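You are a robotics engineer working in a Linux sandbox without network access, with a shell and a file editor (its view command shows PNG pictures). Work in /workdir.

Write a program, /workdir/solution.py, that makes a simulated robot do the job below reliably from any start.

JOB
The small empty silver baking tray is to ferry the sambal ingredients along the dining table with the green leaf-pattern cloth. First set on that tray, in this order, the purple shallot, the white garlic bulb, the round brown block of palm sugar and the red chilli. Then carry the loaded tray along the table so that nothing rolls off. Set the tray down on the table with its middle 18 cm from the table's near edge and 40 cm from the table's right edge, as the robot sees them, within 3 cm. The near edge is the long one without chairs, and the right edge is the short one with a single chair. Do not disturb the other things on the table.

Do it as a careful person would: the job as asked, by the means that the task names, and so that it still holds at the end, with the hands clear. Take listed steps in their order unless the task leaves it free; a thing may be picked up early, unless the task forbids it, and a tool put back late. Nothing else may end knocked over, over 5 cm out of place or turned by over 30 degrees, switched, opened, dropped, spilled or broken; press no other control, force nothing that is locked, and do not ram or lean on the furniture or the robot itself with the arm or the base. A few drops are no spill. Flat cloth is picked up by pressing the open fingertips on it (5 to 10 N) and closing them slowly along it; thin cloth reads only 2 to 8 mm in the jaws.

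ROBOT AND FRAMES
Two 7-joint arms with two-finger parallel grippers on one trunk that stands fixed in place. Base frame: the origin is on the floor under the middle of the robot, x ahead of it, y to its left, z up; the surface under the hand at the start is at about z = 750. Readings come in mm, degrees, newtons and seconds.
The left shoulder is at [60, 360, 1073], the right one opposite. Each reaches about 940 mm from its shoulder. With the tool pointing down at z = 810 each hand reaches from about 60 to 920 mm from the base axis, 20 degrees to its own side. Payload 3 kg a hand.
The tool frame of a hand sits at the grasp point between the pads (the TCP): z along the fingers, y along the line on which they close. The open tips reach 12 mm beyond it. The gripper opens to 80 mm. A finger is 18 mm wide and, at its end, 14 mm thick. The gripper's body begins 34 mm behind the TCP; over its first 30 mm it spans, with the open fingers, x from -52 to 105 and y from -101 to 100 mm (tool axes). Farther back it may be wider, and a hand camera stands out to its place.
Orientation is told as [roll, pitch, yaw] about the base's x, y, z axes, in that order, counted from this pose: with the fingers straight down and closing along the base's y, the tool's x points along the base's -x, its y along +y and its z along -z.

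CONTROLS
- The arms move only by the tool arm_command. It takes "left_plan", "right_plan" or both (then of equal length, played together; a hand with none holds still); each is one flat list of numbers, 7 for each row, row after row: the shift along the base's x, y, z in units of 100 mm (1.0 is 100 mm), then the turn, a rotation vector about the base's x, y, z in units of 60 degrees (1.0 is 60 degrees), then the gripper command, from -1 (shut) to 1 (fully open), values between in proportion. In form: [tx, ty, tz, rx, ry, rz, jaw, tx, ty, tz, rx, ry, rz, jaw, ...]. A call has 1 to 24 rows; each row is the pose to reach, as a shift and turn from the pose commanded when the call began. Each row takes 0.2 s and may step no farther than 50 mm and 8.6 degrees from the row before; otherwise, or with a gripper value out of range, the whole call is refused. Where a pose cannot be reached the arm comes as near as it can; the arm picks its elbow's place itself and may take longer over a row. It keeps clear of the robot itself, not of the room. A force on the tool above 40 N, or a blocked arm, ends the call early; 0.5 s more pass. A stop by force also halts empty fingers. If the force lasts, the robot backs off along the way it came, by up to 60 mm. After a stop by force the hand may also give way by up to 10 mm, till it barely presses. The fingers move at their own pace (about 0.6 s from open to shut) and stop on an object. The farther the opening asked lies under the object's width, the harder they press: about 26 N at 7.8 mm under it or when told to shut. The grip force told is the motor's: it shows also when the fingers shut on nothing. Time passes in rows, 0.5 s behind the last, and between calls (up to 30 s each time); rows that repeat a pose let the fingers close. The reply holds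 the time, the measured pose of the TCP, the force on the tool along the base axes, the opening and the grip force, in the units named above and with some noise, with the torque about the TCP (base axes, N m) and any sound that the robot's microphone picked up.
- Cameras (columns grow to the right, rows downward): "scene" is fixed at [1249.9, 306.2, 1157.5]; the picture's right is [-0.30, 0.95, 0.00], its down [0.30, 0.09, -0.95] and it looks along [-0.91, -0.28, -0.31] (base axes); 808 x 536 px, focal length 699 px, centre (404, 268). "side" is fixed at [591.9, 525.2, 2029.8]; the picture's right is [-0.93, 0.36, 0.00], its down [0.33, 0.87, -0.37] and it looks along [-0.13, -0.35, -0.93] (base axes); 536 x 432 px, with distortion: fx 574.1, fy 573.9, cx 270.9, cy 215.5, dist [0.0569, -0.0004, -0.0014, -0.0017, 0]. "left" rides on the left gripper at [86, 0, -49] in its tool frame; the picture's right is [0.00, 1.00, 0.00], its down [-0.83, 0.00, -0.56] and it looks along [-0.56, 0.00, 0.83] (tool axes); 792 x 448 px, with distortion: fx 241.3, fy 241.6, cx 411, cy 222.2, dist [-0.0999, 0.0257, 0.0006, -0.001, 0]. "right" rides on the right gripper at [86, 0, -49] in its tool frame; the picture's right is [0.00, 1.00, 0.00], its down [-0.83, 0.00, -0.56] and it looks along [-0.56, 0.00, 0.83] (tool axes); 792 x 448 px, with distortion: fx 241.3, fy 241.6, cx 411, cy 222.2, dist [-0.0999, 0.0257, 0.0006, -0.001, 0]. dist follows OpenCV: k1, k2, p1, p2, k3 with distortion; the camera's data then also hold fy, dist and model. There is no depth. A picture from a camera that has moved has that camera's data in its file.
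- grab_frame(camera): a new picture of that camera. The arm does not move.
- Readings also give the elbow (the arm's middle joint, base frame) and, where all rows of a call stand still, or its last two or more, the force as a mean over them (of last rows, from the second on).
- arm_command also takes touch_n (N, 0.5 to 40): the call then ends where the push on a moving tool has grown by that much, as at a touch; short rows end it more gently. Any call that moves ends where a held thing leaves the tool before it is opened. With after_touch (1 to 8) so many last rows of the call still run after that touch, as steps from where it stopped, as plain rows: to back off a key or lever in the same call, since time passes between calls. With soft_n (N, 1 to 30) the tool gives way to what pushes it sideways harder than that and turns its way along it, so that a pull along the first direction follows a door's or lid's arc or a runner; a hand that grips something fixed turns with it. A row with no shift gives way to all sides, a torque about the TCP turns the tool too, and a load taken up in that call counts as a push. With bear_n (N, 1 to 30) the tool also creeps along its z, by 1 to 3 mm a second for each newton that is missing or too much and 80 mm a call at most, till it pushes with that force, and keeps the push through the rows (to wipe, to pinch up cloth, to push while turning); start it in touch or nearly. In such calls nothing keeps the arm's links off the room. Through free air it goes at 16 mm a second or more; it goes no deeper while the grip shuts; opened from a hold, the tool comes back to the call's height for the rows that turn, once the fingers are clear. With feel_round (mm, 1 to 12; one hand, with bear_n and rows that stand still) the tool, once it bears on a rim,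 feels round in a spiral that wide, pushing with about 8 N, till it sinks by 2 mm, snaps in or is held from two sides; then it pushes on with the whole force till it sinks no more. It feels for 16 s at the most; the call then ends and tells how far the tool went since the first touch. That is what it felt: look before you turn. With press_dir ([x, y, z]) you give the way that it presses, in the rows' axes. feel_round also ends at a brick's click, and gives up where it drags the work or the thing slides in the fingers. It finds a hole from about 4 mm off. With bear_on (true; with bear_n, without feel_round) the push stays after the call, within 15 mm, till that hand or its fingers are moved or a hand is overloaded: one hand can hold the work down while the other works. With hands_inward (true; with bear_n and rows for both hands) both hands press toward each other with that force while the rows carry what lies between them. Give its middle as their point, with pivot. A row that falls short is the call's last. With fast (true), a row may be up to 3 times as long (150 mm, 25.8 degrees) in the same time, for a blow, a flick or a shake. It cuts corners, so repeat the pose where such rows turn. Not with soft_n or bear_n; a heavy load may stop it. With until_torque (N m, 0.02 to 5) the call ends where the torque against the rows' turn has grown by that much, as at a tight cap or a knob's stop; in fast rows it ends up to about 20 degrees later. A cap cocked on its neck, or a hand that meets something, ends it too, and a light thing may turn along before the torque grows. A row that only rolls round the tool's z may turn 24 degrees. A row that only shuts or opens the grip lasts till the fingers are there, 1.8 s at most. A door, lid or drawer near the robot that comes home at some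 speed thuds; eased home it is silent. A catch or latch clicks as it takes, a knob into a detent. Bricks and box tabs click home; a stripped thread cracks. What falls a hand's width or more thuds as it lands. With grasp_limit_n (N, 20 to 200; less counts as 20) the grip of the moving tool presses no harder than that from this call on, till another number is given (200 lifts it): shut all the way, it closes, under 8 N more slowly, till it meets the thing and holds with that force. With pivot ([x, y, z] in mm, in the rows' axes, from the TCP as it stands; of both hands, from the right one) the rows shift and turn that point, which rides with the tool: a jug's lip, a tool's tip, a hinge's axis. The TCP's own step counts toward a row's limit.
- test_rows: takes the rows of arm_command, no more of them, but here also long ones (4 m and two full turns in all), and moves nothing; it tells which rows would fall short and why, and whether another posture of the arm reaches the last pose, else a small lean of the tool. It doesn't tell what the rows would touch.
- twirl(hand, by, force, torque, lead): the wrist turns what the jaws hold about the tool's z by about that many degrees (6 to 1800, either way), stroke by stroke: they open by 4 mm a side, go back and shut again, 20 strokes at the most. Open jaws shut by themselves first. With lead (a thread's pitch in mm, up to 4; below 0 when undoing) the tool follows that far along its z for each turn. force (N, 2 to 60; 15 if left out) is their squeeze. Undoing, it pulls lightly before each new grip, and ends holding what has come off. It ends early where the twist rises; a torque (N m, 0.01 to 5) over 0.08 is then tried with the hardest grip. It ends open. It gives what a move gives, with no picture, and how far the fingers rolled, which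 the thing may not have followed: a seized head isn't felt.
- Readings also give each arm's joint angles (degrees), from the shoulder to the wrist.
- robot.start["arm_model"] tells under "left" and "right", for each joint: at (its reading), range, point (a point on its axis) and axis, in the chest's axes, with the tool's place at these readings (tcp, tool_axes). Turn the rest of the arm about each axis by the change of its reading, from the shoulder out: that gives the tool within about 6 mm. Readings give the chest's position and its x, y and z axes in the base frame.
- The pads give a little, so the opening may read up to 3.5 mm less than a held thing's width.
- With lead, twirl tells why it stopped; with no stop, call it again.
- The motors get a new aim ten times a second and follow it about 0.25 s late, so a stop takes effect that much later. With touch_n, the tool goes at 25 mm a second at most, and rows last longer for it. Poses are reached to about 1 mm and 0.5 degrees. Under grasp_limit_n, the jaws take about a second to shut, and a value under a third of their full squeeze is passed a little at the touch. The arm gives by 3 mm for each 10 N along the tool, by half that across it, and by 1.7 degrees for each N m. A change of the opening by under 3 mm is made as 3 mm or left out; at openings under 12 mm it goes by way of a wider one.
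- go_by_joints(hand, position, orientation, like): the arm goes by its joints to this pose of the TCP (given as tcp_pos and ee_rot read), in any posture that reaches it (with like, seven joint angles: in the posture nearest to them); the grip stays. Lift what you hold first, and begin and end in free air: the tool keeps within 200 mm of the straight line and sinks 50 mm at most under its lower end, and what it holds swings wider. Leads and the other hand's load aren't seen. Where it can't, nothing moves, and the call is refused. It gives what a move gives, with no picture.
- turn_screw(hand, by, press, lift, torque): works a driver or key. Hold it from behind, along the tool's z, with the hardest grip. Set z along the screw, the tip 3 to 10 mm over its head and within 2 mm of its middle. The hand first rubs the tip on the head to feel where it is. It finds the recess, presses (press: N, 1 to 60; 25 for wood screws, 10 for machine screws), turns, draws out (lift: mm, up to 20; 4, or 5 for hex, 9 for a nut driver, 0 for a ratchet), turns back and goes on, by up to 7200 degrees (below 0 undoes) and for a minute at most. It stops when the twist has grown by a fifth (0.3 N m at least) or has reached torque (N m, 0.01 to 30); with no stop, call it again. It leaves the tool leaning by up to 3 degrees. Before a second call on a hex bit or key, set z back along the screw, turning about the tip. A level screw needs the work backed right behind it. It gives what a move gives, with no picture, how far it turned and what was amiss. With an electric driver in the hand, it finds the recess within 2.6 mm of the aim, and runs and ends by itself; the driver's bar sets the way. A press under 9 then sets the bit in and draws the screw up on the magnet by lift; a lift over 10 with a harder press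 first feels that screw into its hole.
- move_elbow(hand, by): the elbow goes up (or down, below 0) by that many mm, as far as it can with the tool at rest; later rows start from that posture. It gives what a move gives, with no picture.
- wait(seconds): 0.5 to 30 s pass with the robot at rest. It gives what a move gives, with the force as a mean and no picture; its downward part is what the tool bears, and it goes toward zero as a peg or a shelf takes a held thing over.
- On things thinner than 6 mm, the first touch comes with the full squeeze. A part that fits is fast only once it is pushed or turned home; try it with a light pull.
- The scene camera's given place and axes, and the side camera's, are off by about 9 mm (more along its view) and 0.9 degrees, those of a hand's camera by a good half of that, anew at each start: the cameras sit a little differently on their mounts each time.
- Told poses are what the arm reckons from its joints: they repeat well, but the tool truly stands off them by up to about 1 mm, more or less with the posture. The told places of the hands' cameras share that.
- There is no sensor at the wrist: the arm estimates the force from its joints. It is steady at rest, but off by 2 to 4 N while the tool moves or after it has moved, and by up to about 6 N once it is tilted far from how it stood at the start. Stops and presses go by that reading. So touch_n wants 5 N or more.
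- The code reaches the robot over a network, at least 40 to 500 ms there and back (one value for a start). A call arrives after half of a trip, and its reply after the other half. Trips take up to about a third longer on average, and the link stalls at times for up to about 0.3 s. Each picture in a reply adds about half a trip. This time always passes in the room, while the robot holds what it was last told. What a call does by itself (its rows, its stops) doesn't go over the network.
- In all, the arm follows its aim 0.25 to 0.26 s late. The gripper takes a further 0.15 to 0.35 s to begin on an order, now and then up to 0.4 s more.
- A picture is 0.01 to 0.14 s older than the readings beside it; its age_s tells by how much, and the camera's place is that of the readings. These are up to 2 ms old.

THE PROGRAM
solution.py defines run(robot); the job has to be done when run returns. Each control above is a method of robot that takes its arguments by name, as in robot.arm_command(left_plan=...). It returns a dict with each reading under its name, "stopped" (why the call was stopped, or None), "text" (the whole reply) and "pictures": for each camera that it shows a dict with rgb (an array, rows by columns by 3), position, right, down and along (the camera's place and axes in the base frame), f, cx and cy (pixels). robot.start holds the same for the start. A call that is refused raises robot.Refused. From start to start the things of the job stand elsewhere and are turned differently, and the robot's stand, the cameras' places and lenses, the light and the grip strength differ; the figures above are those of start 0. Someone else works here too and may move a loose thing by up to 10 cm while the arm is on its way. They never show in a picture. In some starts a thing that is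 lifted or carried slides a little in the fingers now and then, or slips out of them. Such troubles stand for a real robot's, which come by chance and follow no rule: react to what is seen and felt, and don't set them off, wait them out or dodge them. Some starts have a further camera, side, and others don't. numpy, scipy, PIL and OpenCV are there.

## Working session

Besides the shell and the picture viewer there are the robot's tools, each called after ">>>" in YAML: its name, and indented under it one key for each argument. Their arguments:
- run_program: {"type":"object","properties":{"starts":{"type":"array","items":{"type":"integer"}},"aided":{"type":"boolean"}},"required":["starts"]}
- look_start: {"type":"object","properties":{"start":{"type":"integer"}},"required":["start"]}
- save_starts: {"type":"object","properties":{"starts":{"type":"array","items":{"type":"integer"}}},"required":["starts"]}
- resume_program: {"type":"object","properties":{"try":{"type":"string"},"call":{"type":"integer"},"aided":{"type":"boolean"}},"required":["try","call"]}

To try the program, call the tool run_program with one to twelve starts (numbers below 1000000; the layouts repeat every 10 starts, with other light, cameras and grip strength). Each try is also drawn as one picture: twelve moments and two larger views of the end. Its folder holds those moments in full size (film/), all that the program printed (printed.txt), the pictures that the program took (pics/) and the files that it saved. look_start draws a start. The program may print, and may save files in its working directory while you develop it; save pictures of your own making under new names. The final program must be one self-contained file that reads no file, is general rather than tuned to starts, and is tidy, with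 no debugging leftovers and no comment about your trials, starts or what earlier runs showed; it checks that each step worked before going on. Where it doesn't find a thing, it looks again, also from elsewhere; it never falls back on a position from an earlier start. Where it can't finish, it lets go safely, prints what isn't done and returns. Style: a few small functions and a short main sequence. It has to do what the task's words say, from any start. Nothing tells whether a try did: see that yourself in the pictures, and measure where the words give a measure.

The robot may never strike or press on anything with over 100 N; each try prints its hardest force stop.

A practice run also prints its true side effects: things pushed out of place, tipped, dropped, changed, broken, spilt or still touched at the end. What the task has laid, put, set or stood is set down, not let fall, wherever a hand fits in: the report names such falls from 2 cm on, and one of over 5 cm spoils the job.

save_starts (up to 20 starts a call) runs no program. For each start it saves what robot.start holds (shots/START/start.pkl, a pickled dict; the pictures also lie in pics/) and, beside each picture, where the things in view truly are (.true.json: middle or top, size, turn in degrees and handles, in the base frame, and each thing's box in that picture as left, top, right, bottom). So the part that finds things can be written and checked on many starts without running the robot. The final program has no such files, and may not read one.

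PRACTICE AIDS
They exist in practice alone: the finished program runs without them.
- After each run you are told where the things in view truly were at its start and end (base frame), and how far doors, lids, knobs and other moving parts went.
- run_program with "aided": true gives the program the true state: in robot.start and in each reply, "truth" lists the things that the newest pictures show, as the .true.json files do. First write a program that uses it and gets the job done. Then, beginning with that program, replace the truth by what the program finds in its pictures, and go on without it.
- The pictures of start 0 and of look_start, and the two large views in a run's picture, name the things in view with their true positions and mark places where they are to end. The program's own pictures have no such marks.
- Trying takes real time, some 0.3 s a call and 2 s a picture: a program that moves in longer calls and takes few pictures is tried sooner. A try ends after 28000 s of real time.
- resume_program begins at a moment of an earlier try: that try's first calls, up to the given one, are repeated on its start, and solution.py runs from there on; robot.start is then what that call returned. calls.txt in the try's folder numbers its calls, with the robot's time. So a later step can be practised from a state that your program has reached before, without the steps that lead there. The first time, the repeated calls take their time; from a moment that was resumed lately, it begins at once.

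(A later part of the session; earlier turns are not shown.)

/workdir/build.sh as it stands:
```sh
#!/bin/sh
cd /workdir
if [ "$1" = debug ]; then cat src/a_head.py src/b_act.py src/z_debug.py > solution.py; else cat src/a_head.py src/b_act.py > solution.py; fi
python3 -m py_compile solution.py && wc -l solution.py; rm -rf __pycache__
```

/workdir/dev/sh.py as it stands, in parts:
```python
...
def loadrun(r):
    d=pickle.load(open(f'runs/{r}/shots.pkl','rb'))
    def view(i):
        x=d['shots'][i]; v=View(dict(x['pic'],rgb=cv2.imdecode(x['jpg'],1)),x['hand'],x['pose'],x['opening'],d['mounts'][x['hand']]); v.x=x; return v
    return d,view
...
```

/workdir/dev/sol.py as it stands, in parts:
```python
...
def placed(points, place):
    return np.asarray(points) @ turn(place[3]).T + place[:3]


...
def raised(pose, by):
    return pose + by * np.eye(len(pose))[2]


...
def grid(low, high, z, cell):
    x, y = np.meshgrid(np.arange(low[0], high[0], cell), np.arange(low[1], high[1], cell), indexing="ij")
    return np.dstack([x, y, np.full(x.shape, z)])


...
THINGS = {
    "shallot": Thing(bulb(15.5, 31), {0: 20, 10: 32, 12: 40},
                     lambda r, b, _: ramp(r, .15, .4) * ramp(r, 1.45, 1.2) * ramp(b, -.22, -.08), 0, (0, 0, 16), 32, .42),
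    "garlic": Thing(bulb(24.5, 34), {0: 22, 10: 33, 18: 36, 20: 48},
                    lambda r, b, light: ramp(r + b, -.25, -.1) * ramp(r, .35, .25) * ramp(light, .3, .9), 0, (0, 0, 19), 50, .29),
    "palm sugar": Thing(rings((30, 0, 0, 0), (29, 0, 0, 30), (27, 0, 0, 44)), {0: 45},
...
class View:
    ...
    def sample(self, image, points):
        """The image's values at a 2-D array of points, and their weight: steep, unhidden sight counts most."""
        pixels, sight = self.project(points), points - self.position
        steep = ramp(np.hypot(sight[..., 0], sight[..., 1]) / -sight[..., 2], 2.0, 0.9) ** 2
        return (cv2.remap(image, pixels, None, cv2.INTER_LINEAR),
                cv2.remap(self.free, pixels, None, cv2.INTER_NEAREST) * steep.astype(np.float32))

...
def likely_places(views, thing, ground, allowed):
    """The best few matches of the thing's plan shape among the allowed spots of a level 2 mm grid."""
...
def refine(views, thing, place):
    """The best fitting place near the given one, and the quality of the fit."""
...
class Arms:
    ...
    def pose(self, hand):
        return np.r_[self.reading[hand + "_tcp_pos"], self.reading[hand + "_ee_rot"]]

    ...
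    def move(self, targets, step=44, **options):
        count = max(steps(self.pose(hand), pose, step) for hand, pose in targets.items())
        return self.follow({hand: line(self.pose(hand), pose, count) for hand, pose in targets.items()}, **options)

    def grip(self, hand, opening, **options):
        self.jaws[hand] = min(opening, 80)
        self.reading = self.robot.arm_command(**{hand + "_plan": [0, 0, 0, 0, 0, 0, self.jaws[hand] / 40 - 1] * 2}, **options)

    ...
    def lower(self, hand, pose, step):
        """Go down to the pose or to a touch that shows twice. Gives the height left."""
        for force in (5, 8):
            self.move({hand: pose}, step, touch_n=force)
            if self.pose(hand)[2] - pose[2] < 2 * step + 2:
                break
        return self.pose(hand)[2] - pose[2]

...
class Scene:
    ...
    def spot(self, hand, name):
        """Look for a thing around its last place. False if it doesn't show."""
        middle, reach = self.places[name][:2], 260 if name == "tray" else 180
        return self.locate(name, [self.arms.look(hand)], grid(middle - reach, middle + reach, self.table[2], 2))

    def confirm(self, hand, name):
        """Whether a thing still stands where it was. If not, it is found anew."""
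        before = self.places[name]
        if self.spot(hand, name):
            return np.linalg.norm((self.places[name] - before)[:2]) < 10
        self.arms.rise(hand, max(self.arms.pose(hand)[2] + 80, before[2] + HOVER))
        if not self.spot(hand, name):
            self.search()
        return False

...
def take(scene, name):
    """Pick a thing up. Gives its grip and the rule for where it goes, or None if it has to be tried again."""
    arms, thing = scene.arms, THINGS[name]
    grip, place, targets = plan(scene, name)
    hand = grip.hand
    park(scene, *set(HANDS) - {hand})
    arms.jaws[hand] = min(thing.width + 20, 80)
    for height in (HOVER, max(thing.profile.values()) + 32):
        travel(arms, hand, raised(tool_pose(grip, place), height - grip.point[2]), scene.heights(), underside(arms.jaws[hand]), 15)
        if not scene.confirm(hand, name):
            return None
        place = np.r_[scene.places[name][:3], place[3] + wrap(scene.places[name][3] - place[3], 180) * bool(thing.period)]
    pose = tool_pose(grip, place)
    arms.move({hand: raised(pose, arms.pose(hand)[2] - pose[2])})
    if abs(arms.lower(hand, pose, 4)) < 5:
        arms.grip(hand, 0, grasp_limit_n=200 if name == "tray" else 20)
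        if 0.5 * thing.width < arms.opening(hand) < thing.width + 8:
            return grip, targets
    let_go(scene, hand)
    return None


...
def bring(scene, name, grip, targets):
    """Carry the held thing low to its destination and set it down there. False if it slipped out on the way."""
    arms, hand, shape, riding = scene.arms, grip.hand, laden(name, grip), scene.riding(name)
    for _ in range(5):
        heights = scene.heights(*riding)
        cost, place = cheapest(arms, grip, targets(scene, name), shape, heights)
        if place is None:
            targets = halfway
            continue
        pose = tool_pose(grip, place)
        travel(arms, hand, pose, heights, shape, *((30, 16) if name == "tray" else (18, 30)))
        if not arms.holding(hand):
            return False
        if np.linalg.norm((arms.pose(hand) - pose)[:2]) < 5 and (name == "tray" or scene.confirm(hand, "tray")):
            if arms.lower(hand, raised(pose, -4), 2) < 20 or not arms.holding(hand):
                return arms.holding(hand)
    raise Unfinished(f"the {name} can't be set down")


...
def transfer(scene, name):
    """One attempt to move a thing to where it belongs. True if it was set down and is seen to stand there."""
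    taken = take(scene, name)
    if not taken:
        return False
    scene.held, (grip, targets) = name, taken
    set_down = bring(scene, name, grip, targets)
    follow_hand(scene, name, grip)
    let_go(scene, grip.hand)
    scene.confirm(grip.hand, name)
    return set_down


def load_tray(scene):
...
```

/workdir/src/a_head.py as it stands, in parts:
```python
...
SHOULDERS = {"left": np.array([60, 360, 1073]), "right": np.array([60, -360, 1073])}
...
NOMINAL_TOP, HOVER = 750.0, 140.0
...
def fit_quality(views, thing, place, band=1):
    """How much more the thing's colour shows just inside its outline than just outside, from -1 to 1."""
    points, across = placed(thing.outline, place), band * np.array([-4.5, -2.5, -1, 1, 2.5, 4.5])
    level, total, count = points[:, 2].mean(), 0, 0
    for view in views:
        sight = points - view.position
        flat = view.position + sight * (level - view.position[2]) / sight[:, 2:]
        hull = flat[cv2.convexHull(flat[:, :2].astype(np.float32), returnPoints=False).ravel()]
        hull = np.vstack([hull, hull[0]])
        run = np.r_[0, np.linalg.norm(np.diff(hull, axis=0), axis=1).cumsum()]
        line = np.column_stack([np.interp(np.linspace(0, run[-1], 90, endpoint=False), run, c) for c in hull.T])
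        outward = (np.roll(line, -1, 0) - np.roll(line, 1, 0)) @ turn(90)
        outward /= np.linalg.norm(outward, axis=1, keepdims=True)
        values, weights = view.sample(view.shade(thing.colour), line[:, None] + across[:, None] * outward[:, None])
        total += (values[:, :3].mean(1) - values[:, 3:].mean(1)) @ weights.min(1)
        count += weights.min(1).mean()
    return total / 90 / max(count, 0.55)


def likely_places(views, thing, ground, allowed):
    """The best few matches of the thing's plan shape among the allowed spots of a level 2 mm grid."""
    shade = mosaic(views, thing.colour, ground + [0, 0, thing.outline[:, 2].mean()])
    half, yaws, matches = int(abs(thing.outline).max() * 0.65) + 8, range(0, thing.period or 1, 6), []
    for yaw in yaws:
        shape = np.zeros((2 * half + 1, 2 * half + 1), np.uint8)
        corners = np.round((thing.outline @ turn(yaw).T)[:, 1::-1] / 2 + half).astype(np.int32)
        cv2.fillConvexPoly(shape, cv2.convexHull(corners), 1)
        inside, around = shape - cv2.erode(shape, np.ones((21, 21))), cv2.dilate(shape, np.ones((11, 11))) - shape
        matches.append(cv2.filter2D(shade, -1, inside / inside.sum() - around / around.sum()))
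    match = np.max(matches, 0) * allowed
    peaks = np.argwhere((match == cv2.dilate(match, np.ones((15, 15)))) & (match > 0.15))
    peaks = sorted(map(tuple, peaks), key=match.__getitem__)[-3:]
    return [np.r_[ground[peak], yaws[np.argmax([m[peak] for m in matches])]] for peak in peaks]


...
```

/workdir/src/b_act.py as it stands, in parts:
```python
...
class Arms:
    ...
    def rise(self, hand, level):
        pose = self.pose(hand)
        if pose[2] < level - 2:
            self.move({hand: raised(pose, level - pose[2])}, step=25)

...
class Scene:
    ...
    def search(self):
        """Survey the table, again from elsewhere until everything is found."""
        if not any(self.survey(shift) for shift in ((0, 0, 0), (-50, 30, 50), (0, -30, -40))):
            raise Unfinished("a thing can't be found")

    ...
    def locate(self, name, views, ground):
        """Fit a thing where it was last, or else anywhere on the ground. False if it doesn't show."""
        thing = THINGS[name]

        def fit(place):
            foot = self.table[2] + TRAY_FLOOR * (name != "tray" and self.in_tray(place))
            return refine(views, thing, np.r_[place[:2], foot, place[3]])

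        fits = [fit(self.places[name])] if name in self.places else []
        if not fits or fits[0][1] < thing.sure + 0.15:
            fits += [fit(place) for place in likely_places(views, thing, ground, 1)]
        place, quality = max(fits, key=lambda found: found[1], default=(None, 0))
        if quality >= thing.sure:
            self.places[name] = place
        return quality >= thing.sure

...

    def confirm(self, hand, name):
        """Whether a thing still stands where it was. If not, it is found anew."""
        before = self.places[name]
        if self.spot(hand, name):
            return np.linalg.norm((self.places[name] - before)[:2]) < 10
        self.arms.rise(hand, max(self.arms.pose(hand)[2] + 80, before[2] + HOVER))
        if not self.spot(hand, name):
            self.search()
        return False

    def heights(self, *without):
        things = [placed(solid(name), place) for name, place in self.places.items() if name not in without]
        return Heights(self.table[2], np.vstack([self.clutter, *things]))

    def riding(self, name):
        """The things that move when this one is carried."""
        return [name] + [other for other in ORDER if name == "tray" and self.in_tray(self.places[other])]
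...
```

View /workdir/dev/m1.png

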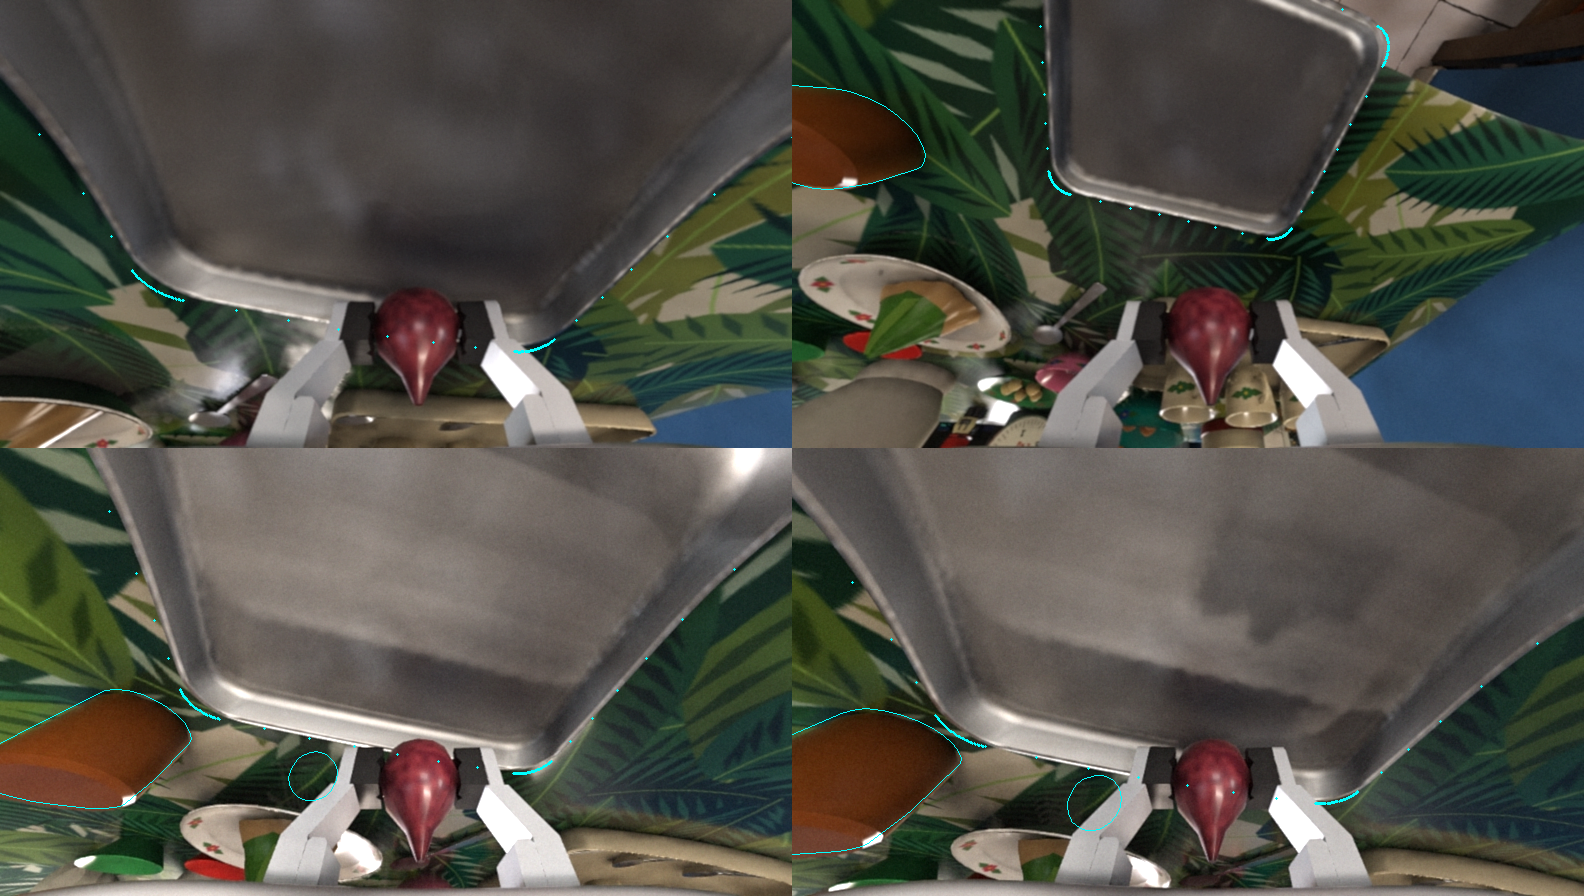

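```bash
cd /workdir && python3 - <<'EOF'
s=open('src/a_head.py').read()
s=s.replace('np.hypot(sight[..., 0], sight[..., 1]) / -sight[..., 2], 2.0, 0.9)','np.hypot(sight[..., 0], sight[..., 1]) / np.maximum(-sight[..., 2], 170), 2.0, 0.9)')
open('src/a_head.py','w').write(s)
s=open('src/b_act.py').read()
s=s.replace('''        if self.spot(hand, name):
            return np.linalg.norm((self.places[name] - before)[:2]) < 10
''','''        if self.spot(hand, name) and np.linalg.norm((self.places[name] - before)[:2]) < 10:
            return True
''')
s=s.replace('''    if abs(arms.lower(hand, pose, 4)) < 5:
        arms.grip''','''    dip = 6 if thing.width < 20 else 0  # a thin thing is taken with the tips just over what they feel under it
    if arms.lower(hand, raised(pose, -dip), 3) < dip + 5:
        if dip:
            arms.move({hand: raised(arms.pose(hand), 2)})
        arms.grip''')
s=s.replace('if arms.lower(hand, raised(pose, -4), 2) < 20','if arms.lower(hand, raised(pose, -6), 2) < 22')
s=s.replace('''    scene.confirm(grip.hand, name)
    return set_down''','''    scene.confirm(grip.hand, name)
    if name != "tray":
        scene.spot(grip.hand, "tray")
    return set_down''')
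open('src/b_act.py','w').write(s)
EOF
cat src/a_head.py src/b_act.py > dev/sol.py; cat > dev/t4.py <<'EOF'
import sys; sys.path.insert(0,'dev')
from sh import *
for r in ('008_start0','008_start1','008_start2','008_start7'):
    d,view=loadrun(r)
    for i in (14,15,16):
        v=view(i); p,q=refine([v],THINGS['tray'],v.x['places']['tray']); print(r,i,v.pose[2],p[:2]-v.x['truth']['cake tin']['centre'][:2],p[3],round(q,2))
    V=[view(i) for i in range(12)]; G=placed(grid((-20,0),(560,1400),0,2),d['table'])
    for n,th in THINGS.items():
        R=sorted([refine(V,th,p) for p in likely_places(V,th,G,1)],key=lambda r:-r[1])
        print('   ',n,[(p[:2].round().tolist(),round(float(q),2)) for p,q in R if q>.25])
EOF
python3 dev/t4.py; ./build.sh debug
```

```text
008_start0 14 790.0 [-3.2  0. ] 91.508631488303 0.43
008_start0 15 891.6 [-0.1  1.6] 90.6540887833578 0.69
008_start0 16 789.8 [-1.1 -0.3] 89.68859125715358 0.44
    shallot [([541.0, -32.0], 0.68)]
    garlic [([655.0, -43.0], 0.6)]
    palm sugar [([573.0, 112.0], 0.6)]
    chilli [([467.0, -250.0], 0.54)]
    tray [([495.0, 359.0], 0.48), ([475.0, 379.0], 0.3)]
008_start1 14 805.4 [0.3 0.8] 91.3287885455221 0.6
008_start1 15 889.3 [ 1.8 -0.7] 90.23723352082595 0.75
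008_start1 16 787.0 [1.3 0.4] 90.77060950161277 0.47
    shallot [([602.0, 106.0], 0.81)]
    garlic [([502.0, -170.0], 0.7)]
    palm sugar [([604.0, -18.0], 0.69), ([969.0, 721.0], 0.38)]
    chilli [([424.0, -89.0], 0.64)]
    tray [([473.0, 141.0], 0.69), ([473.0, 141.0], 0.69)]
008_start2 14 788.8 [7.7 0.4] 90.76105008140826 0.37
008_start2 15 890.9 [2.2 0.7] 90.21381253032285 0.74
008_start2 16 789.0 [7.  0.7] 91.72400975747874 0.35
    shallot [([527.0, 4.0], 0.81)]
    garlic [([591.0, -7.0], 0.63)]
    palm sugar [([831.0, -132.0], 0.73)]
    chilli [([664.0, -229.0], 0.5)]
    tray [([581.0, 143.0], 0.76)]
008_start7 14 787.8 [1.5 0.3] 90.73595785740648 0.49
008_start7 15 890.3 [2.2 0.4] 89.79884671494754 0.72
008_start7 16 788.4 [1.3 0.6] 90.31685531132909 0.51
    shallot [([486.0, 204.0], 0.8)]
    garlic [([574.0, -201.0], 0.66)]
    palm sugar [([476.0, 32.0], 0.69), ([971.0, 718.0], 0.42)]
    chilli [([738.0, -100.0], 0.45)]
    tray [([514.0, 343.0], 0.57)]
767 solution.py
```

```bash
cd /workdir && python3 - <<'EOF'
s=open('src/a_head.py').read()
s=s.replace('max(count, 0.55)','max(count, 0.45)')
s=s.replace('def likely_places(views, thing, ground, allowed):','def likely_places(views, thing, ground):').replace('among the allowed spots of a level 2 mm grid.','on a level 2 mm grid, within the arms\' range.')
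s=s.replace('''    match = np.max(matches, 0) * allowed
''','''    match = np.max(matches, 0) * np.any([np.linalg.norm(ground - shoulder, axis=-1) < 960 for shoulder in SHOULDERS.values()], 0)
''')
open('src/a_head.py','w').write(s)
s=open('src/b_act.py').read()
s=s.replace('likely_places(views, thing, ground, 1)','likely_places(views, thing, ground)')
a=s.index('    def confirm('); b=s.index('    def heights(')
s=s[:a]+'''    def confirm(self, hand, name):
        """Whether a thing still stands where it was. In doubt it is looked for from higher up, then everywhere."""
        before = self.places[name]

        def stays():
            return np.linalg.norm((self.places[name] - before)[:2]) < 10

        if self.spot(hand, name) and stays():
            return True
        self.arms.rise(hand, max(self.arms.pose(hand)[2] + 70, before[2] + HOVER))
        if self.spot(hand, name):
            return stays()
        self.search()
        return False

'''+s[b:]
open('src/b_act.py','w').write(s)
EOF
sed -i 's/likely_places(V,th,G,1)/likely_places(V,th,G)/' dev/t4.py; ./build.sh debug
```

```text
772 solution.py
```

>>> run_program:
  starts: [0,1,2,7]
  aided: true

```text
start 0: the program ran to its end; ended at 248 s after 144 calls; force stops 0; side effects: none; picture: runs/009_start0/film.png
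truly, at the start (base frame, mm): shallot middle [540.0, -33.0, 770.0], turned -61.0 degrees; cake tin top [493.0, 358.0, 754.0], turned -90.0 degrees; garlic bulb middle [655.0, -44.0, 774.0], turned 148.0 degrees; palm sugar block middle [573.0, 110.0, 772.0], turned 137.0 degrees; chilli middle [478.0, -249.0, 758.0], turned 11.0 degrees; cake tin middle [493.0, 358.0, 761.0], turned -90.0 degrees; dining table top [850.0, 73.0, 750.0], turned -90.0 degrees; tiffin lid middle [800.0, -290.0, 833.0], turned -90.0 degrees; tiffin tin middle [800.0, -290.0, 780.0], turned -90.0 degrees; tiffin tin middle [800.0, -435.0, 780.0], turned -90.0 degrees; table spoon middle [780.0, 250.0, 752.0], turned -30.0 degrees; tea spoon middle [745.0, 410.0, 756.0], turned -65.0 degrees; nasi lemak packet middle [801.0, 79.0, 773.0]; melamine plate middle [800.0, 80.0, 761.0], turned -90.0 degrees; sauce dish middle [920.0, -120.0, 761.0], turned -90.0 degrees; tea spoon middle [745.0, 520.0, 756.0], turned -65.0 degrees
truly, at the end (base frame, mm): shallot middle [668.0, -213.0, 774.0], turned -81.0 degrees; cake tin top [616.0, -226.0, 754.0], turned -93.0 degrees; garlic bulb middle [576.0, -198.0, 778.0], turned 124.0 degrees; palm sugar block middle [618.0, -251.0, 776.0], turned 106.0 degrees; chilli middle [631.0, -159.0, 762.0], turned 2.0 degrees; cake tin middle [616.0, -226.0, 761.0], turned -93.0 degrees; dining table top [850.0, 73.0, 750.0], turned -90.0 degrees

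start 1: the program ran to its end; ended at 188 s after 119 calls; force stops 0; side effects: none; picture: runs/009_start1/film.png
truly, at the start (base frame, mm): shallot middle [601.0, 106.0, 770.0], turned -159.0 degrees; cake tin top [471.0, 142.0, 754.0], turned -90.0 degrees; garlic bulb middle [500.0, -170.0, 774.0], turned -32.0 degrees; palm sugar block middle [603.0, -18.0, 772.0], turned -17.0 degrees; chilli middle [435.0, -85.0, 758.0], turned 17.0 degrees; cake tin middle [471.0, 142.0, 761.0], turned -90.0 degrees; dining table top [800.0, 73.0, 750.0], turned -90.0 degrees; tiffin lid middle [750.0, -290.0, 833.0], turned -90.0 degrees; tiffin tin middle [750.0, -290.0, 780.0], turned -90.0 degrees; nasi lemak packet middle [751.0, 79.0, 773.0]; melamine plate middle [750.0, 80.0, 761.0], turned -90.0 degrees; tiffin tin middle [750.0, -435.0, 780.0], turned -90.0 degrees; table spoon middle [730.0, 250.0, 752.0], turned -30.0 degrees; tea spoon middle [695.0, 410.0, 756.0], turned -65.0 degrees; sugar bowl middle [850.0, 260.0, 771.0], turned -90.0 degrees; sauce dish middle [860.0, -10.0, 761.0], turned -90.0 degrees
truly, at the end (base frame, mm): shallot middle [610.0, -214.0, 774.0], turned -175.0 degrees; cake tin top [560.0, -228.0, 754.0], turned -90.0 degrees; garlic bulb middle [516.0, -207.0, 778.0], turned -62.0 degrees; palm sugar block middle [561.0, -250.0, 776.0], turned -2.0 degrees; chilli middle [569.0, -163.0, 762.0], turned 5.0 degrees; cake tin middle [560.0, -228.0, 761.0], turned -90.0 degrees; dining table top [800.0, 73.0, 750.0], turned -90.0 degrees

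start 2: the program ran to its end; ended at 274 s after 151 calls; force stops 0; side effects: gula is still touched; picture: runs/009_start2/film.png
truly, at the start (base frame, mm): shallot middle [525.0, 3.0, 770.0], turned -77.0 degrees; cake tin top [578.0, 142.0, 754.0], turned -90.0 degrees; garlic bulb middle [589.0, -8.0, 774.0], turned -180.0 degrees; palm sugar block middle [828.0, -133.0, 772.0], turned 153.0 degrees; chilli middle [665.0, -220.0, 758.0], turned 70.0 degrees; cake tin middle [578.0, 142.0, 761.0], turned -90.0 degrees; dining table top [900.0, 72.0, 750.0], turned -90.0 degrees; tiffin lid middle [850.0, -290.0, 833.0], turned -90.0 degrees; table spoon middle [830.0, 250.0, 752.0], turned -30.0 degrees; tiffin tin middle [850.0, -290.0, 780.0], turned -90.0 degrees; tea spoon middle [795.0, 410.0, 756.0], turned -65.0 degrees; nasi lemak packet middle [851.0, 79.0, 773.0]
truly, at the end (base frame, mm): shallot middle [629.0, 157.0, 774.0], turned -33.0 degrees; cake tin top [578.0, 142.0, 754.0], turned -90.0 degrees; garlic bulb middle [535.0, 165.0, 778.0], turned -149.0 degrees; palm sugar block middle [288.0, -521.0, 1043.0], turned -177.0 degrees; chilli middle [665.0, -220.0, 758.0], turned 70.0 degrees; cake tin middle [578.0, 142.0, 761.0], turned -90.0 degrees; dining table top [900.0, 72.0, 750.0], turned -90.0 degrees
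Not done: the palm sugar can't be set down

start 7: the program ran to its end; ended at 552 s after 327 calls; force stops 0; side effects: chilli is still touched; picture: runs/009_start7/film.png
truly, at the start (base frame, mm): shallot middle [484.0, 204.0, 770.0], turned -137.0 degrees; cake tin top [512.0, 343.0, 754.0], turned -90.0 degrees; garlic bulb middle [573.0, -202.0, 774.0], turned 95.0 degrees; palm sugar block middle [476.0, 31.0, 772.0], turned -109.0 degrees; chilli middle [730.0, -109.0, 758.0], turned -137.0 degrees; cake tin middle [512.0, 343.0, 761.0], turned -90.0 degrees; dining table top [800.0, 72.0, 750.0], turned -90.0 degrees; tiffin lid middle [750.0, -290.0, 833.0], turned -90.0 degrees; tiffin tin middle [750.0, -290.0, 780.0], turned -90.0 degrees; table spoon middle [730.0, 250.0, 752.0], turned -30.0 degrees; tiffin tin middle [750.0, -435.0, 780.0], turned -90.0 degrees; nasi lemak packet middle [751.0, 79.0, 773.0]; tea spoon middle [695.0, 410.0, 756.0], turned -65.0 degrees; melamine plate middle [750.0, 80.0, 761.0], turned -90.0 degrees; sugar bowl middle [850.0, 260.0, 771.0], turned -90.0 degrees; sauce dish middle [870.0, -120.0, 761.0], turned -90.0 degrees
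truly, at the end (base frame, mm): shallot middle [563.0, 358.0, 774.0], turned -90.0 degrees; cake tin top [512.0, 343.0, 754.0], turned -90.0 degrees; garlic bulb middle [470.0, 367.0, 778.0], turned 96.0 degrees; palm sugar block middle [515.0, 318.0, 776.0], turned -82.0 degrees; chilli middle [298.0, -520.0, 1035.0], turned -173.0 degrees; cake tin middle [512.0, 343.0, 761.0], turned -90.0 degrees; dining table top [800.0, 72.0, 750.0], turned -90.0 degrees
Not done: the chilli can't be set down
```

```bash
cd /workdir && cat runs/009_start0/log.txt | grep -v "TRUTH.*tilt [01]$" | cut -c1-200 | sed -n '6,200p'
```

```text
[16] PLAN shallot Grip(hand='left', point=(0, 0, 16.0), roll=0, pitch=0, yaw=0) [540.7 -31.2 751.7  30. ] destinations 0.9s
[34]   locate shallot #12+1 True [539.3 -32.  751.7   0. ] q [0.76] err [-0.7  1. ] 
[35]   locate shallot #13+1 True [539.9 -31.  751.7   0. ] q [0.83] err [-0.1  2. ] 
[41]      . left [540.7, -30.5, 767.8] [0.0, 0.0, 30.0] open 32.0 F [1.7, 1.6, -1.3] grip 17.7 
[43]      . left [543.3, 373.7, 789.6] [0.4, 0.1, 15.2] open 32.0 F [0.8, 1.3, -3.7] grip 17.6 
[48]   locate tray #14+1 True [492.2 358.1 751.7  90.6] q [0.56, 0.08, 0.56, 0.36] err [-0.8  0.1] 
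[48]      . left [543.6, 373.0, 771.7] [-0.2, 0.1, 14.4] open 32.0 F [1.3, 0.6, -1.6] grip 18.1 touch
[51]      . left [543.5, 373.5, 771.6] [-0.2, 0.0, 14.6] open 32.0 F [1.4, 1.1, -1.2] grip 17.7 touch
[56]   locate shallot #15+1 True [541.2 374.  755.7  14.6] q [0.89] err [-0.8  1. ] 
[56]   locate tray #16+1 True [493.2 359.  751.7  90.4] q [0.67] err [0.2 1. ] 
[56] PLAN garlic Grip(hand='left', point=(0, 0, 19.0), roll=0, pitch=0, yaw=0) [654.9 -42.5 751.7  15. ] destinations 0.5s
[61]   locate garlic #17+1 True [653.9 -43.  751.7   0. ] q [0.66] err [-1.1  1. ] 
[63]   locate garlic #18+1 True [654.6 -43.  751.7   0. ] q [0.61] err [-0.4  1. ] 
[69]      . left [653.9, -42.9, 770.6] [-0.4, -0.1, 14.9] open 48.8 F [-1.8, 2.7, -1.2] grip 17.9 
[71]      . left [448.9, 380.3, 792.2] [0.1, 0.2, 0.9] open 48.8 F [1.0, 0.5, -2.4] grip 17.9 
[76]   locate tray #19+1 True [483.8 360.3 751.7  89.8] q [0.67] err [-9.2  2.3] 
[76]      . left [449.3, 381.0, 774.5] [0.1, 0.3, 0.0] open 48.8 F [-0.2, 1.6, -0.9] grip 17.9 touch
[82]   locate garlic #20+1 False [449.3 381.  751.7   0. ] q [0.24, 0.09, 0.12, 0.14] err  
[84]   locate garlic #21+1 False [449.3 381.  751.7   0. ] q [0.21, 0.17, 0.13, 0.16] err  
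[101]   locate tray #22+12 True [494.5 359.1 751.7  90. ] q [0.49, 0.31, 0.17, 0.49] err [1.5 1.1] MOVED
[101]   locate shallot #22+12 True [542.4 374.4 755.7  14.6] q [0.79] err [0.4 1.4] 
[101]   locate garlic #22+12 True [451.2 382.4 755.7   0. ] q [0.38, 0.19, 0.2, 0.38] err [1.2 1.4] 
[101]   locate palm sugar #22+12 True [573.1 112.  751.7   0. ] q [0.61] err [0.1 2. ] 
[101]   locate chilli #22+12 True [ 467.3 -249.9  751.7    2.7] q [0.56] err [-10.7  -0.9] 
[101]   locate tray #34+1 True [493.9 354.  751.7  91.9] q [0.46, 0.02, 0.34, 0.46] err [ 0.9 -4. ] 
[101] PLAN palm sugar Grip(hand='left', point=(0, 0, 28.0), roll=0, pitch=0, yaw=0) [573.1 112.  751.7  30. ] destinations 0.3s
[114]   locate palm sugar #35+1 True [573.8 111.4 751.7   0. ] q [0.67] err [0.8 1.4] 
[115]   locate palm sugar #36+1 True [573.3 111.4 751.7   0. ] q [0.72] err [0.3 1.4] 
[121]      . left [573.7, 111.5, 780.0] [-0.1, 0.0, 29.7] open 55.8 F [1.9, 1.6, -0.2] grip 18.4 
[123]      . left [497.2, 332.3, 801.6] [-0.2, 0.1, 2.1] open 55.8 F [1.3, 0.9, -3.6] grip 18.1 
[126]   locate tray #37+1 True [492.6 359.9 751.7  89.5] q [0.7] err [-0.4  1.9] 
[126]      . left [497.8, 332.4, 783.9] [-0.2, 0.1, 2.2] open 55.8 F [1.1, 0.2, -2.9] grip 18.1 touch
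[129]      . left [498.0, 332.3, 783.9] [-0.1, 0.0, 2.0] open 55.8 F [-0.3, 3.6, -0.7] grip 17.9 touch
[134]   locate palm sugar #38+1 True [498.  334.5 755.7   2. ] q [0.58] err [1.  2.5] 
[134]   locate tray #39+1 True [492.9 359.  751.7  89.8] q [0.76] err [-0.1  1. ] 
[134] PLAN chilli Grip(hand='left', point=(0, 0, 14.5), roll=0, pitch=0, yaw=0) [ 467.3 -249.9  751.7    2.7] destinations 3.1s
[143]   locate chilli #40+1 True [ 468.1 -249.6  751.7    2.6] q [0.79] err [-9.9 -0.6] 
[145]   locate chilli #41+1 True [ 467.8 -249.1  751.7    2.5] q [0.76] err [-10.2  -0.1] 
[157]      . left [468.0, -249.6, 764.0] [0.0, 0.0, 2.6] open 12.5 F [0.6, 2.0, -2.4] grip 17.1 
[159]      . left [485.7, 244.1, 813.6] [-0.3, -0.1, 0.3] open 12.5 F [1.9, 0.6, -3.1] grip 16.9 
[165]    TRUTH chilli [495.0, 246.0, 807.0] -> [503.0, 424.0, 811.0] tilt 2
[165]      . left [493.6, 422.6, 817.6] [0.1, -0.1, 0.1] open 12.5 F [-0.5, 1.7, -0.8] grip 17.0 
[167]   locate tray #42+1 True [492.  359.6 751.7  90.3] q [0.82] err [-1.   1.6] 
[167]    TRUTH chilli [503.0, 424.0, 811.0] -> [503.0, 424.0, 763.0] tilt 2
[167]      . left [493.9, 423.0, 769.6] [0.0, 0.0, -0.4] open 12.5 F [1.7, 2.6, -0.7] grip 17.3 
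[173]      . left [492.4, 423.8, 768.9] [0.0, 0.0, 0.1] open 12.5 F [1.4, 2.3, 1.3] grip 17.0 touch
[178]   locate chilli #43+1 True [491.4 425.4 755.7  -0.7] q [0.74] err [-10.6   0.4] 
[178]   locate tray #44+1 True [492.3 359.6 751.7  89.8] q [0.73] err [-0.7  1.6] 
[178] PLAN tray Grip(hand='right', point=(-98, 0, 18.0), roll=3, pitch=0, yaw=-90) [492.3 359.6 751.7  89.8] destinations 0.1s
[189]   locate tray #45+1 True [492.  358.9 751.7  89.4] q [0.63] err [-1.   0.9] 
[192]   locate tray #46+1 True [490.5 357.3 751.7  86.5] q [0.46, 0.17, 0.27, 0.47] err [-2.5 -0.7] 
[198]      . right [484.3, 259.0, 765.9] [2.0, 0.0, -3.6] open 3.9 F [2.3, 1.9, -0.4] grip 25.5 
[200]    TRUTH shallot [552.0, 369.0, 776.0] -> [621.0, 27.0, 814.0] tilt 2
[200]    TRUTH garlic bulb [459.0, 383.0, 781.0] -> [528.0, 41.0, 818.0] tilt 2
[200]    TRUTH palm sugar block [501.0, 330.0, 778.0] -> [570.0, -11.0, 815.0] tilt 2
[200]    TRUTH chilli [514.0, 423.0, 765.0] -> [583.0, 81.0, 804.0] tilt 2
[200]    TRUTH cake tin [499.0, 356.0, 763.0] -> [568.0, 15.0, 800.0] tilt 2
[200]      . right [553.4, -82.3, 801.1] [3.2, 0.2, -3.4] open 3.9 F [1.0, 1.4, -3.8] grip 26.0 
[206]    TRUTH shallot [621.0, 27.0, 814.0] -> [669.0, -214.0, 812.0] tilt 2
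[206]    TRUTH garlic bulb [528.0, 41.0, 818.0] -> [576.0, -199.0, 817.0] tilt 2
[206]    TRUTH palm sugar block [570.0, -11.0, 815.0] -> [618.0, -252.0, 813.0] tilt 2
[206]    TRUTH chilli [583.0, 81.0, 804.0] -> [631.0, -159.0, 802.0] tilt 2
[206]    TRUTH cake tin [568.0, 15.0, 800.0] -> [616.0, -226.0, 799.0] tilt 2
[206]      . right [601.5, -322.5, 799.4] [3.2, -0.1, -3.6] open 3.9 F [0.8, 1.5, -3.9] grip 26.1 
[210]    TRUTH shallot [669.0, -214.0, 812.0] -> [669.0, -214.0, 779.0] tilt 2
[210]    TRUTH garlic bulb [576.0, -199.0, 817.0] -> [577.0, -200.0, 783.0] tilt 2
[210]    TRUTH palm sugar block [618.0, -252.0, 813.0] -> [619.0, -253.0, 779.0] tilt 2
[210]    TRUTH chilli [631.0, -159.0, 802.0] -> [632.0, -160.0, 769.0] tilt 2
[210]    TRUTH cake tin [616.0, -226.0, 799.0] -> [616.0, -226.0, 765.0] tilt 2
[210]      . right [601.8, -323.4, 765.9] [3.2, -0.1, -3.6] open 4.3 F [2.0, 1.0, -3.9] grip 25.8 touch
[218]   locate tray #47+1 True [ 615.1 -224.7  751.7   87.1] q [0.78] err [-0.9  1.3] 
[238]   locate tray #48+12 True [ 615.6 -224.   751.7   86.8] q [0.74] err [-0.4  2. ] 
[238]   locate shallot #48+12 True [ 668.6 -210.4  755.7   14.5] q [0.73] err [0.6 2.6] 
[238]   locate garlic #48+12 True [ 576.2 -196.   755.7   -0.1] q [0.53] err [0.2 2. ] 
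[238]   locate palm sugar #48+12 True [ 618.4 -249.6  755.7    1.9] q [0.5] err [0.4 1.4] 
[238]   locate chilli #48+12 True [ 619.4 -157.6  755.7   -5.3] q [0.56] err [-11.6   1.4] MOVED
[248] END table [ 427.8 -624.8  751.7    0. ] goal [ 607.8 -224.8  751.7]
```

```bash
cd /workdir && cat runs/009_start2/log.txt | grep -v "TRUTH.*tilt [01]$" | cut -c1-200 | sed -n '/PLAN palm/,$p' | head -60
```

```text
[102] PLAN palm sugar Grip(hand='right', point=(0, 0, 28.8), roll=0, pitch=-8, yaw=0) [ 831.4 -132.2  751.5  -30. ] halfway 0.2s
[115]   locate palm sugar #23+1 True [ 830.7 -132.   751.5    0. ] q [0.89] err [2.7 1. ] 
[118]   locate palm sugar #24+1 True [ 830.9 -132.3  751.5    0. ] q [0.85] err [2.9 0.7] 
[124]      . right [830.0, -132.2, 779.8] [0.0, -8.1, -29.7] open 58.5 F [-0.3, 1.4, 0.0] grip 19.1 
[126]      . right [628.5, -149.4, 798.5] [-0.3, -7.7, -29.8] open 58.5 F [0.8, 1.5, -1.5] grip 19.0 
[128]   locate tray #25+1 False [579.1 142.1 751.5  89.9] q [0.0, 0.04, 0.05, 0.04] err  
[128]      . right [628.4, -150.5, 891.9] [-0.2, -7.8, -30.2] open 58.5 F [-0.9, 0.0, -3.5] grip 19.2 
[131]   locate tray #26+1 False [579.1 142.1 751.5  89.9] q [0.06, 0.06, 0.04, 0.03] err  
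[131]      . right [629.3, -149.9, 959.6] [-0.2, -7.7, -30.2] open 58.5 F [-0.4, 0.6, -2.0] grip 19.3 
[133]    TRUTH palm sugar block [628.0, -149.0, 952.0] -> [555.0, -240.0, 1025.0] tilt 33
[137]    TRUTH palm sugar block [555.0, -240.0, 1025.0] -> [597.0, -19.0, 1024.0] tilt 23
[141]    TRUTH palm sugar block [597.0, -19.0, 1024.0] -> [716.0, -69.0, 1023.0] tilt 18
[145]    TRUTH palm sugar block [716.0, -69.0, 1023.0] -> [766.0, -251.0, 1023.0] tilt 18
[148]    TRUTH palm sugar block [767.0, -250.0, 1024.0] -> [767.0, -440.0, 1024.0] tilt 18
[152]    TRUTH palm sugar block [767.0, -439.0, 1023.0] -> [597.0, -463.0, 1023.0] tilt 23
[156]   locate tray #27+12 True [580.7 142.5 751.5  90. ] q [0.76] err [2.7 0.5] 
[156]   locate shallot #27+12 True [631.2 158.1 755.5 -14.5] q [0.79] err [2.2 1.1] 
[156]   locate garlic #27+12 True [537.4 165.1 755.5 -14.8] q [0.54] err [2.4 0.1] 
[156]   locate chilli #27+12 True [ 664.2 -229.6  751.5   63. ] q [0.4, 0.4] err [-0.8 -9.6] 
[156]      . right [589.8, -149.3, 798.1] [0.1, -8.2, 30.1] open 58.5 F [0.4, 0.3, -2.3] grip 18.8 
[165]   locate tray #39+1 False [580.7 142.5 751.5  90. ] q [0.05, 0.03, 0.05, 0.0] err  
[165]      . right [588.4, -150.1, 890.7] [0.1, -8.0, 30.1] open 58.5 F [0.6, 0.4, -3.3] grip 19.0 
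[167]   locate tray #40+1 True [402.3 -73.6 751.5  89.5] q [0.09, 0.44, 0.48, 0.09] err [-175.7 -215.6] MOVED
[167]      . right [590.2, -149.6, 798.9] [0.1, -8.1, 30.1] open 58.5 F [-0.7, 0.8, -2.1] grip 19.3 
[170]   locate tray #41+1 False [402.3 -73.6 751.5  89.5] q [0.22, 0.05, 0.03, 0.04] err  
[170]      . right [589.3, -150.4, 891.7] [0.1, -8.0, 30.1] open 58.5 F [0.6, 0.1, -3.9] grip 19.2 
[173]   locate tray #42+1 True [402.  -73.2 751.5  89.5] q [0.49, 0.09, 0.01, 0.48] err [-176.  -215.2] 
[173]      . right [589.5, -148.9, 843.6] [0.1, -8.1, 30.1] open 58.5 F [-0.6, -0.3, -1.1] grip 18.6 
[179]      . right [588.3, -150.6, 796.7] [0.1, -8.1, 30.1] open 58.5 F [0.1, 1.3, -2.0] grip 19.0 
[185]      . right [589.4, -149.2, 779.8] [0.1, -8.2, 30.1] open 58.5 F [1.2, 0.5, -1.4] grip 18.7 touch
[191]   locate palm sugar #43+1 True [ 589.2 -148.1  751.5   30.1] q [0.78] err [1.2 2.9] 
[191]   locate tray #44+1 True [401.8 -64.  751.5  90.3] q [0.51, 0.04, 0.01, 0.48] err [-176.2 -206. ] 
[191] PLAN palm sugar Grip(hand='right', point=(0, 0, 28.0), roll=0, pitch=0, yaw=0) [ 589.2 -148.1  751.5   30. ] destinations 0.3s
[198]   locate palm sugar #45+1 True [ 589.7 -148.   751.5   30.1] q [0.79] err [1.7 3. ] 
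[200]   locate palm sugar #46+1 True [ 589.3 -148.2  751.5   30.1] q [0.81] err [1.3 2.8] 
[206]      . right [589.4, -148.7, 780.3] [-0.3, -0.1, 30.0] open 58.5 F [-0.4, 0.0, -0.9] grip 18.8 
[208]      . right [404.8, -86.2, 801.2] [0.1, -0.2, 29.8] open 58.5 F [0.6, 0.9, -2.0] grip 19.1 
[211]   locate tray #47+1 True [256.1 -91.2 751.5  90. ] q [0.08, 0.47, 0.03, 0.51] err [-321.9 -233.2] MOVED
[211]      . right [404.5, -86.6, 891.8] [0.2, -0.1, 29.8] open 58.5 F [0.6, -0.1, -2.4] grip 18.8 
[214]   locate tray #48+1 True [261.1 -87.7 751.5  90. ] q [0.58] err [-316.9 -229.7] 
[214]      . right [263.4, -109.1, 801.1] [0.0, 0.2, 30.3] open 58.5 F [0.4, 1.5, -2.4] grip 19.1 
[217]   locate tray #49+1 True [ 128.2 -111.3  751.5   90.3] q [0.04, 0.06, 0.56, 0.06] err [-449.8 -253.3] MOVED
[217]      . right [264.2, -109.5, 892.1] [0.0, 0.1, 30.3] open 58.5 F [0.3, 0.2, -2.9] grip 18.9 
[220]   locate tray #50+1 True [146.  -54.6 751.5  90.2] q [0.5, 0.55, 0.06, 0.55] err [-432.  -196.6] MOVED
[220]      . right [149.3, -75.7, 819.6] [-0.1, -0.1, 30.2] open 58.5 F [0.3, 0.0, -1.9] grip 19.0 
[223]   locate tray #51+1 False [146.  -54.6 751.5  90.2] q [0.03, 0.24, 0.07, 0.07] err  
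[223]      . right [149.4, -76.0, 891.2] [-0.1, 0.0, 30.2] open 58.5 F [-0.1, -0.7, -2.9] grip 18.9 
[225]   locate tray #52+1 False [146.  -54.6 751.5  90.2] q [0.07, 0.05, 0.34, 0.33] err  
[225]      . right [148.9, -76.5, 959.8] [-0.2, 0.0, 30.2] open 58.5 F [-0.2, 0.8, -2.3] grip 19.2 
[228]    TRUTH palm sugar block [147.0, -78.0, 952.0] -> [554.0, -239.0, 1025.0] tilt 25
[232]    TRUTH palm sugar block [554.0, -239.0, 1025.0] -> [597.0, -20.0, 1022.0] tilt 15
[236]    TRUTH palm sugar block [597.0, -20.0, 1022.0] -> [716.0, -69.0, 1022.0] tilt 10
[240]    TRUTH palm sugar block [716.0, -69.0, 1023.0] -> [767.0, -249.0, 1022.0] tilt 10
[244]    TRUTH palm sugar block [767.0, -250.0, 1022.0] -> [766.0, -440.0, 1024.0] tilt 10
[248]    TRUTH palm sugar block [766.0, -440.0, 1024.0] -> [597.0, -463.0, 1022.0] tilt 15
[252]   locate tray #53+12 True [580.8 142.3 751.5  89.9] q [0.01, 0.26, 0.18, 0.75] err [2.8 0.3] MOVED
[252]   locate shallot #53+12 True [631.2 157.8 755.5 -14.5] q [0.79] err [2.2 0.8] 
[252]   locate garlic #53+12 True [537.3 164.8 755.5 -14.8] q [0.53] err [ 2.3 -0.2] 
[252]   locate chilli #53+12 True [ 664.  -229.7  751.5   63. ] q [0.4, 0.4] err [-1.  -9.7] 
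[252]    TRUTH palm sugar block [597.0, -463.0, 1023.0] -> [587.0, -81.0, 861.0] tilt 5
```

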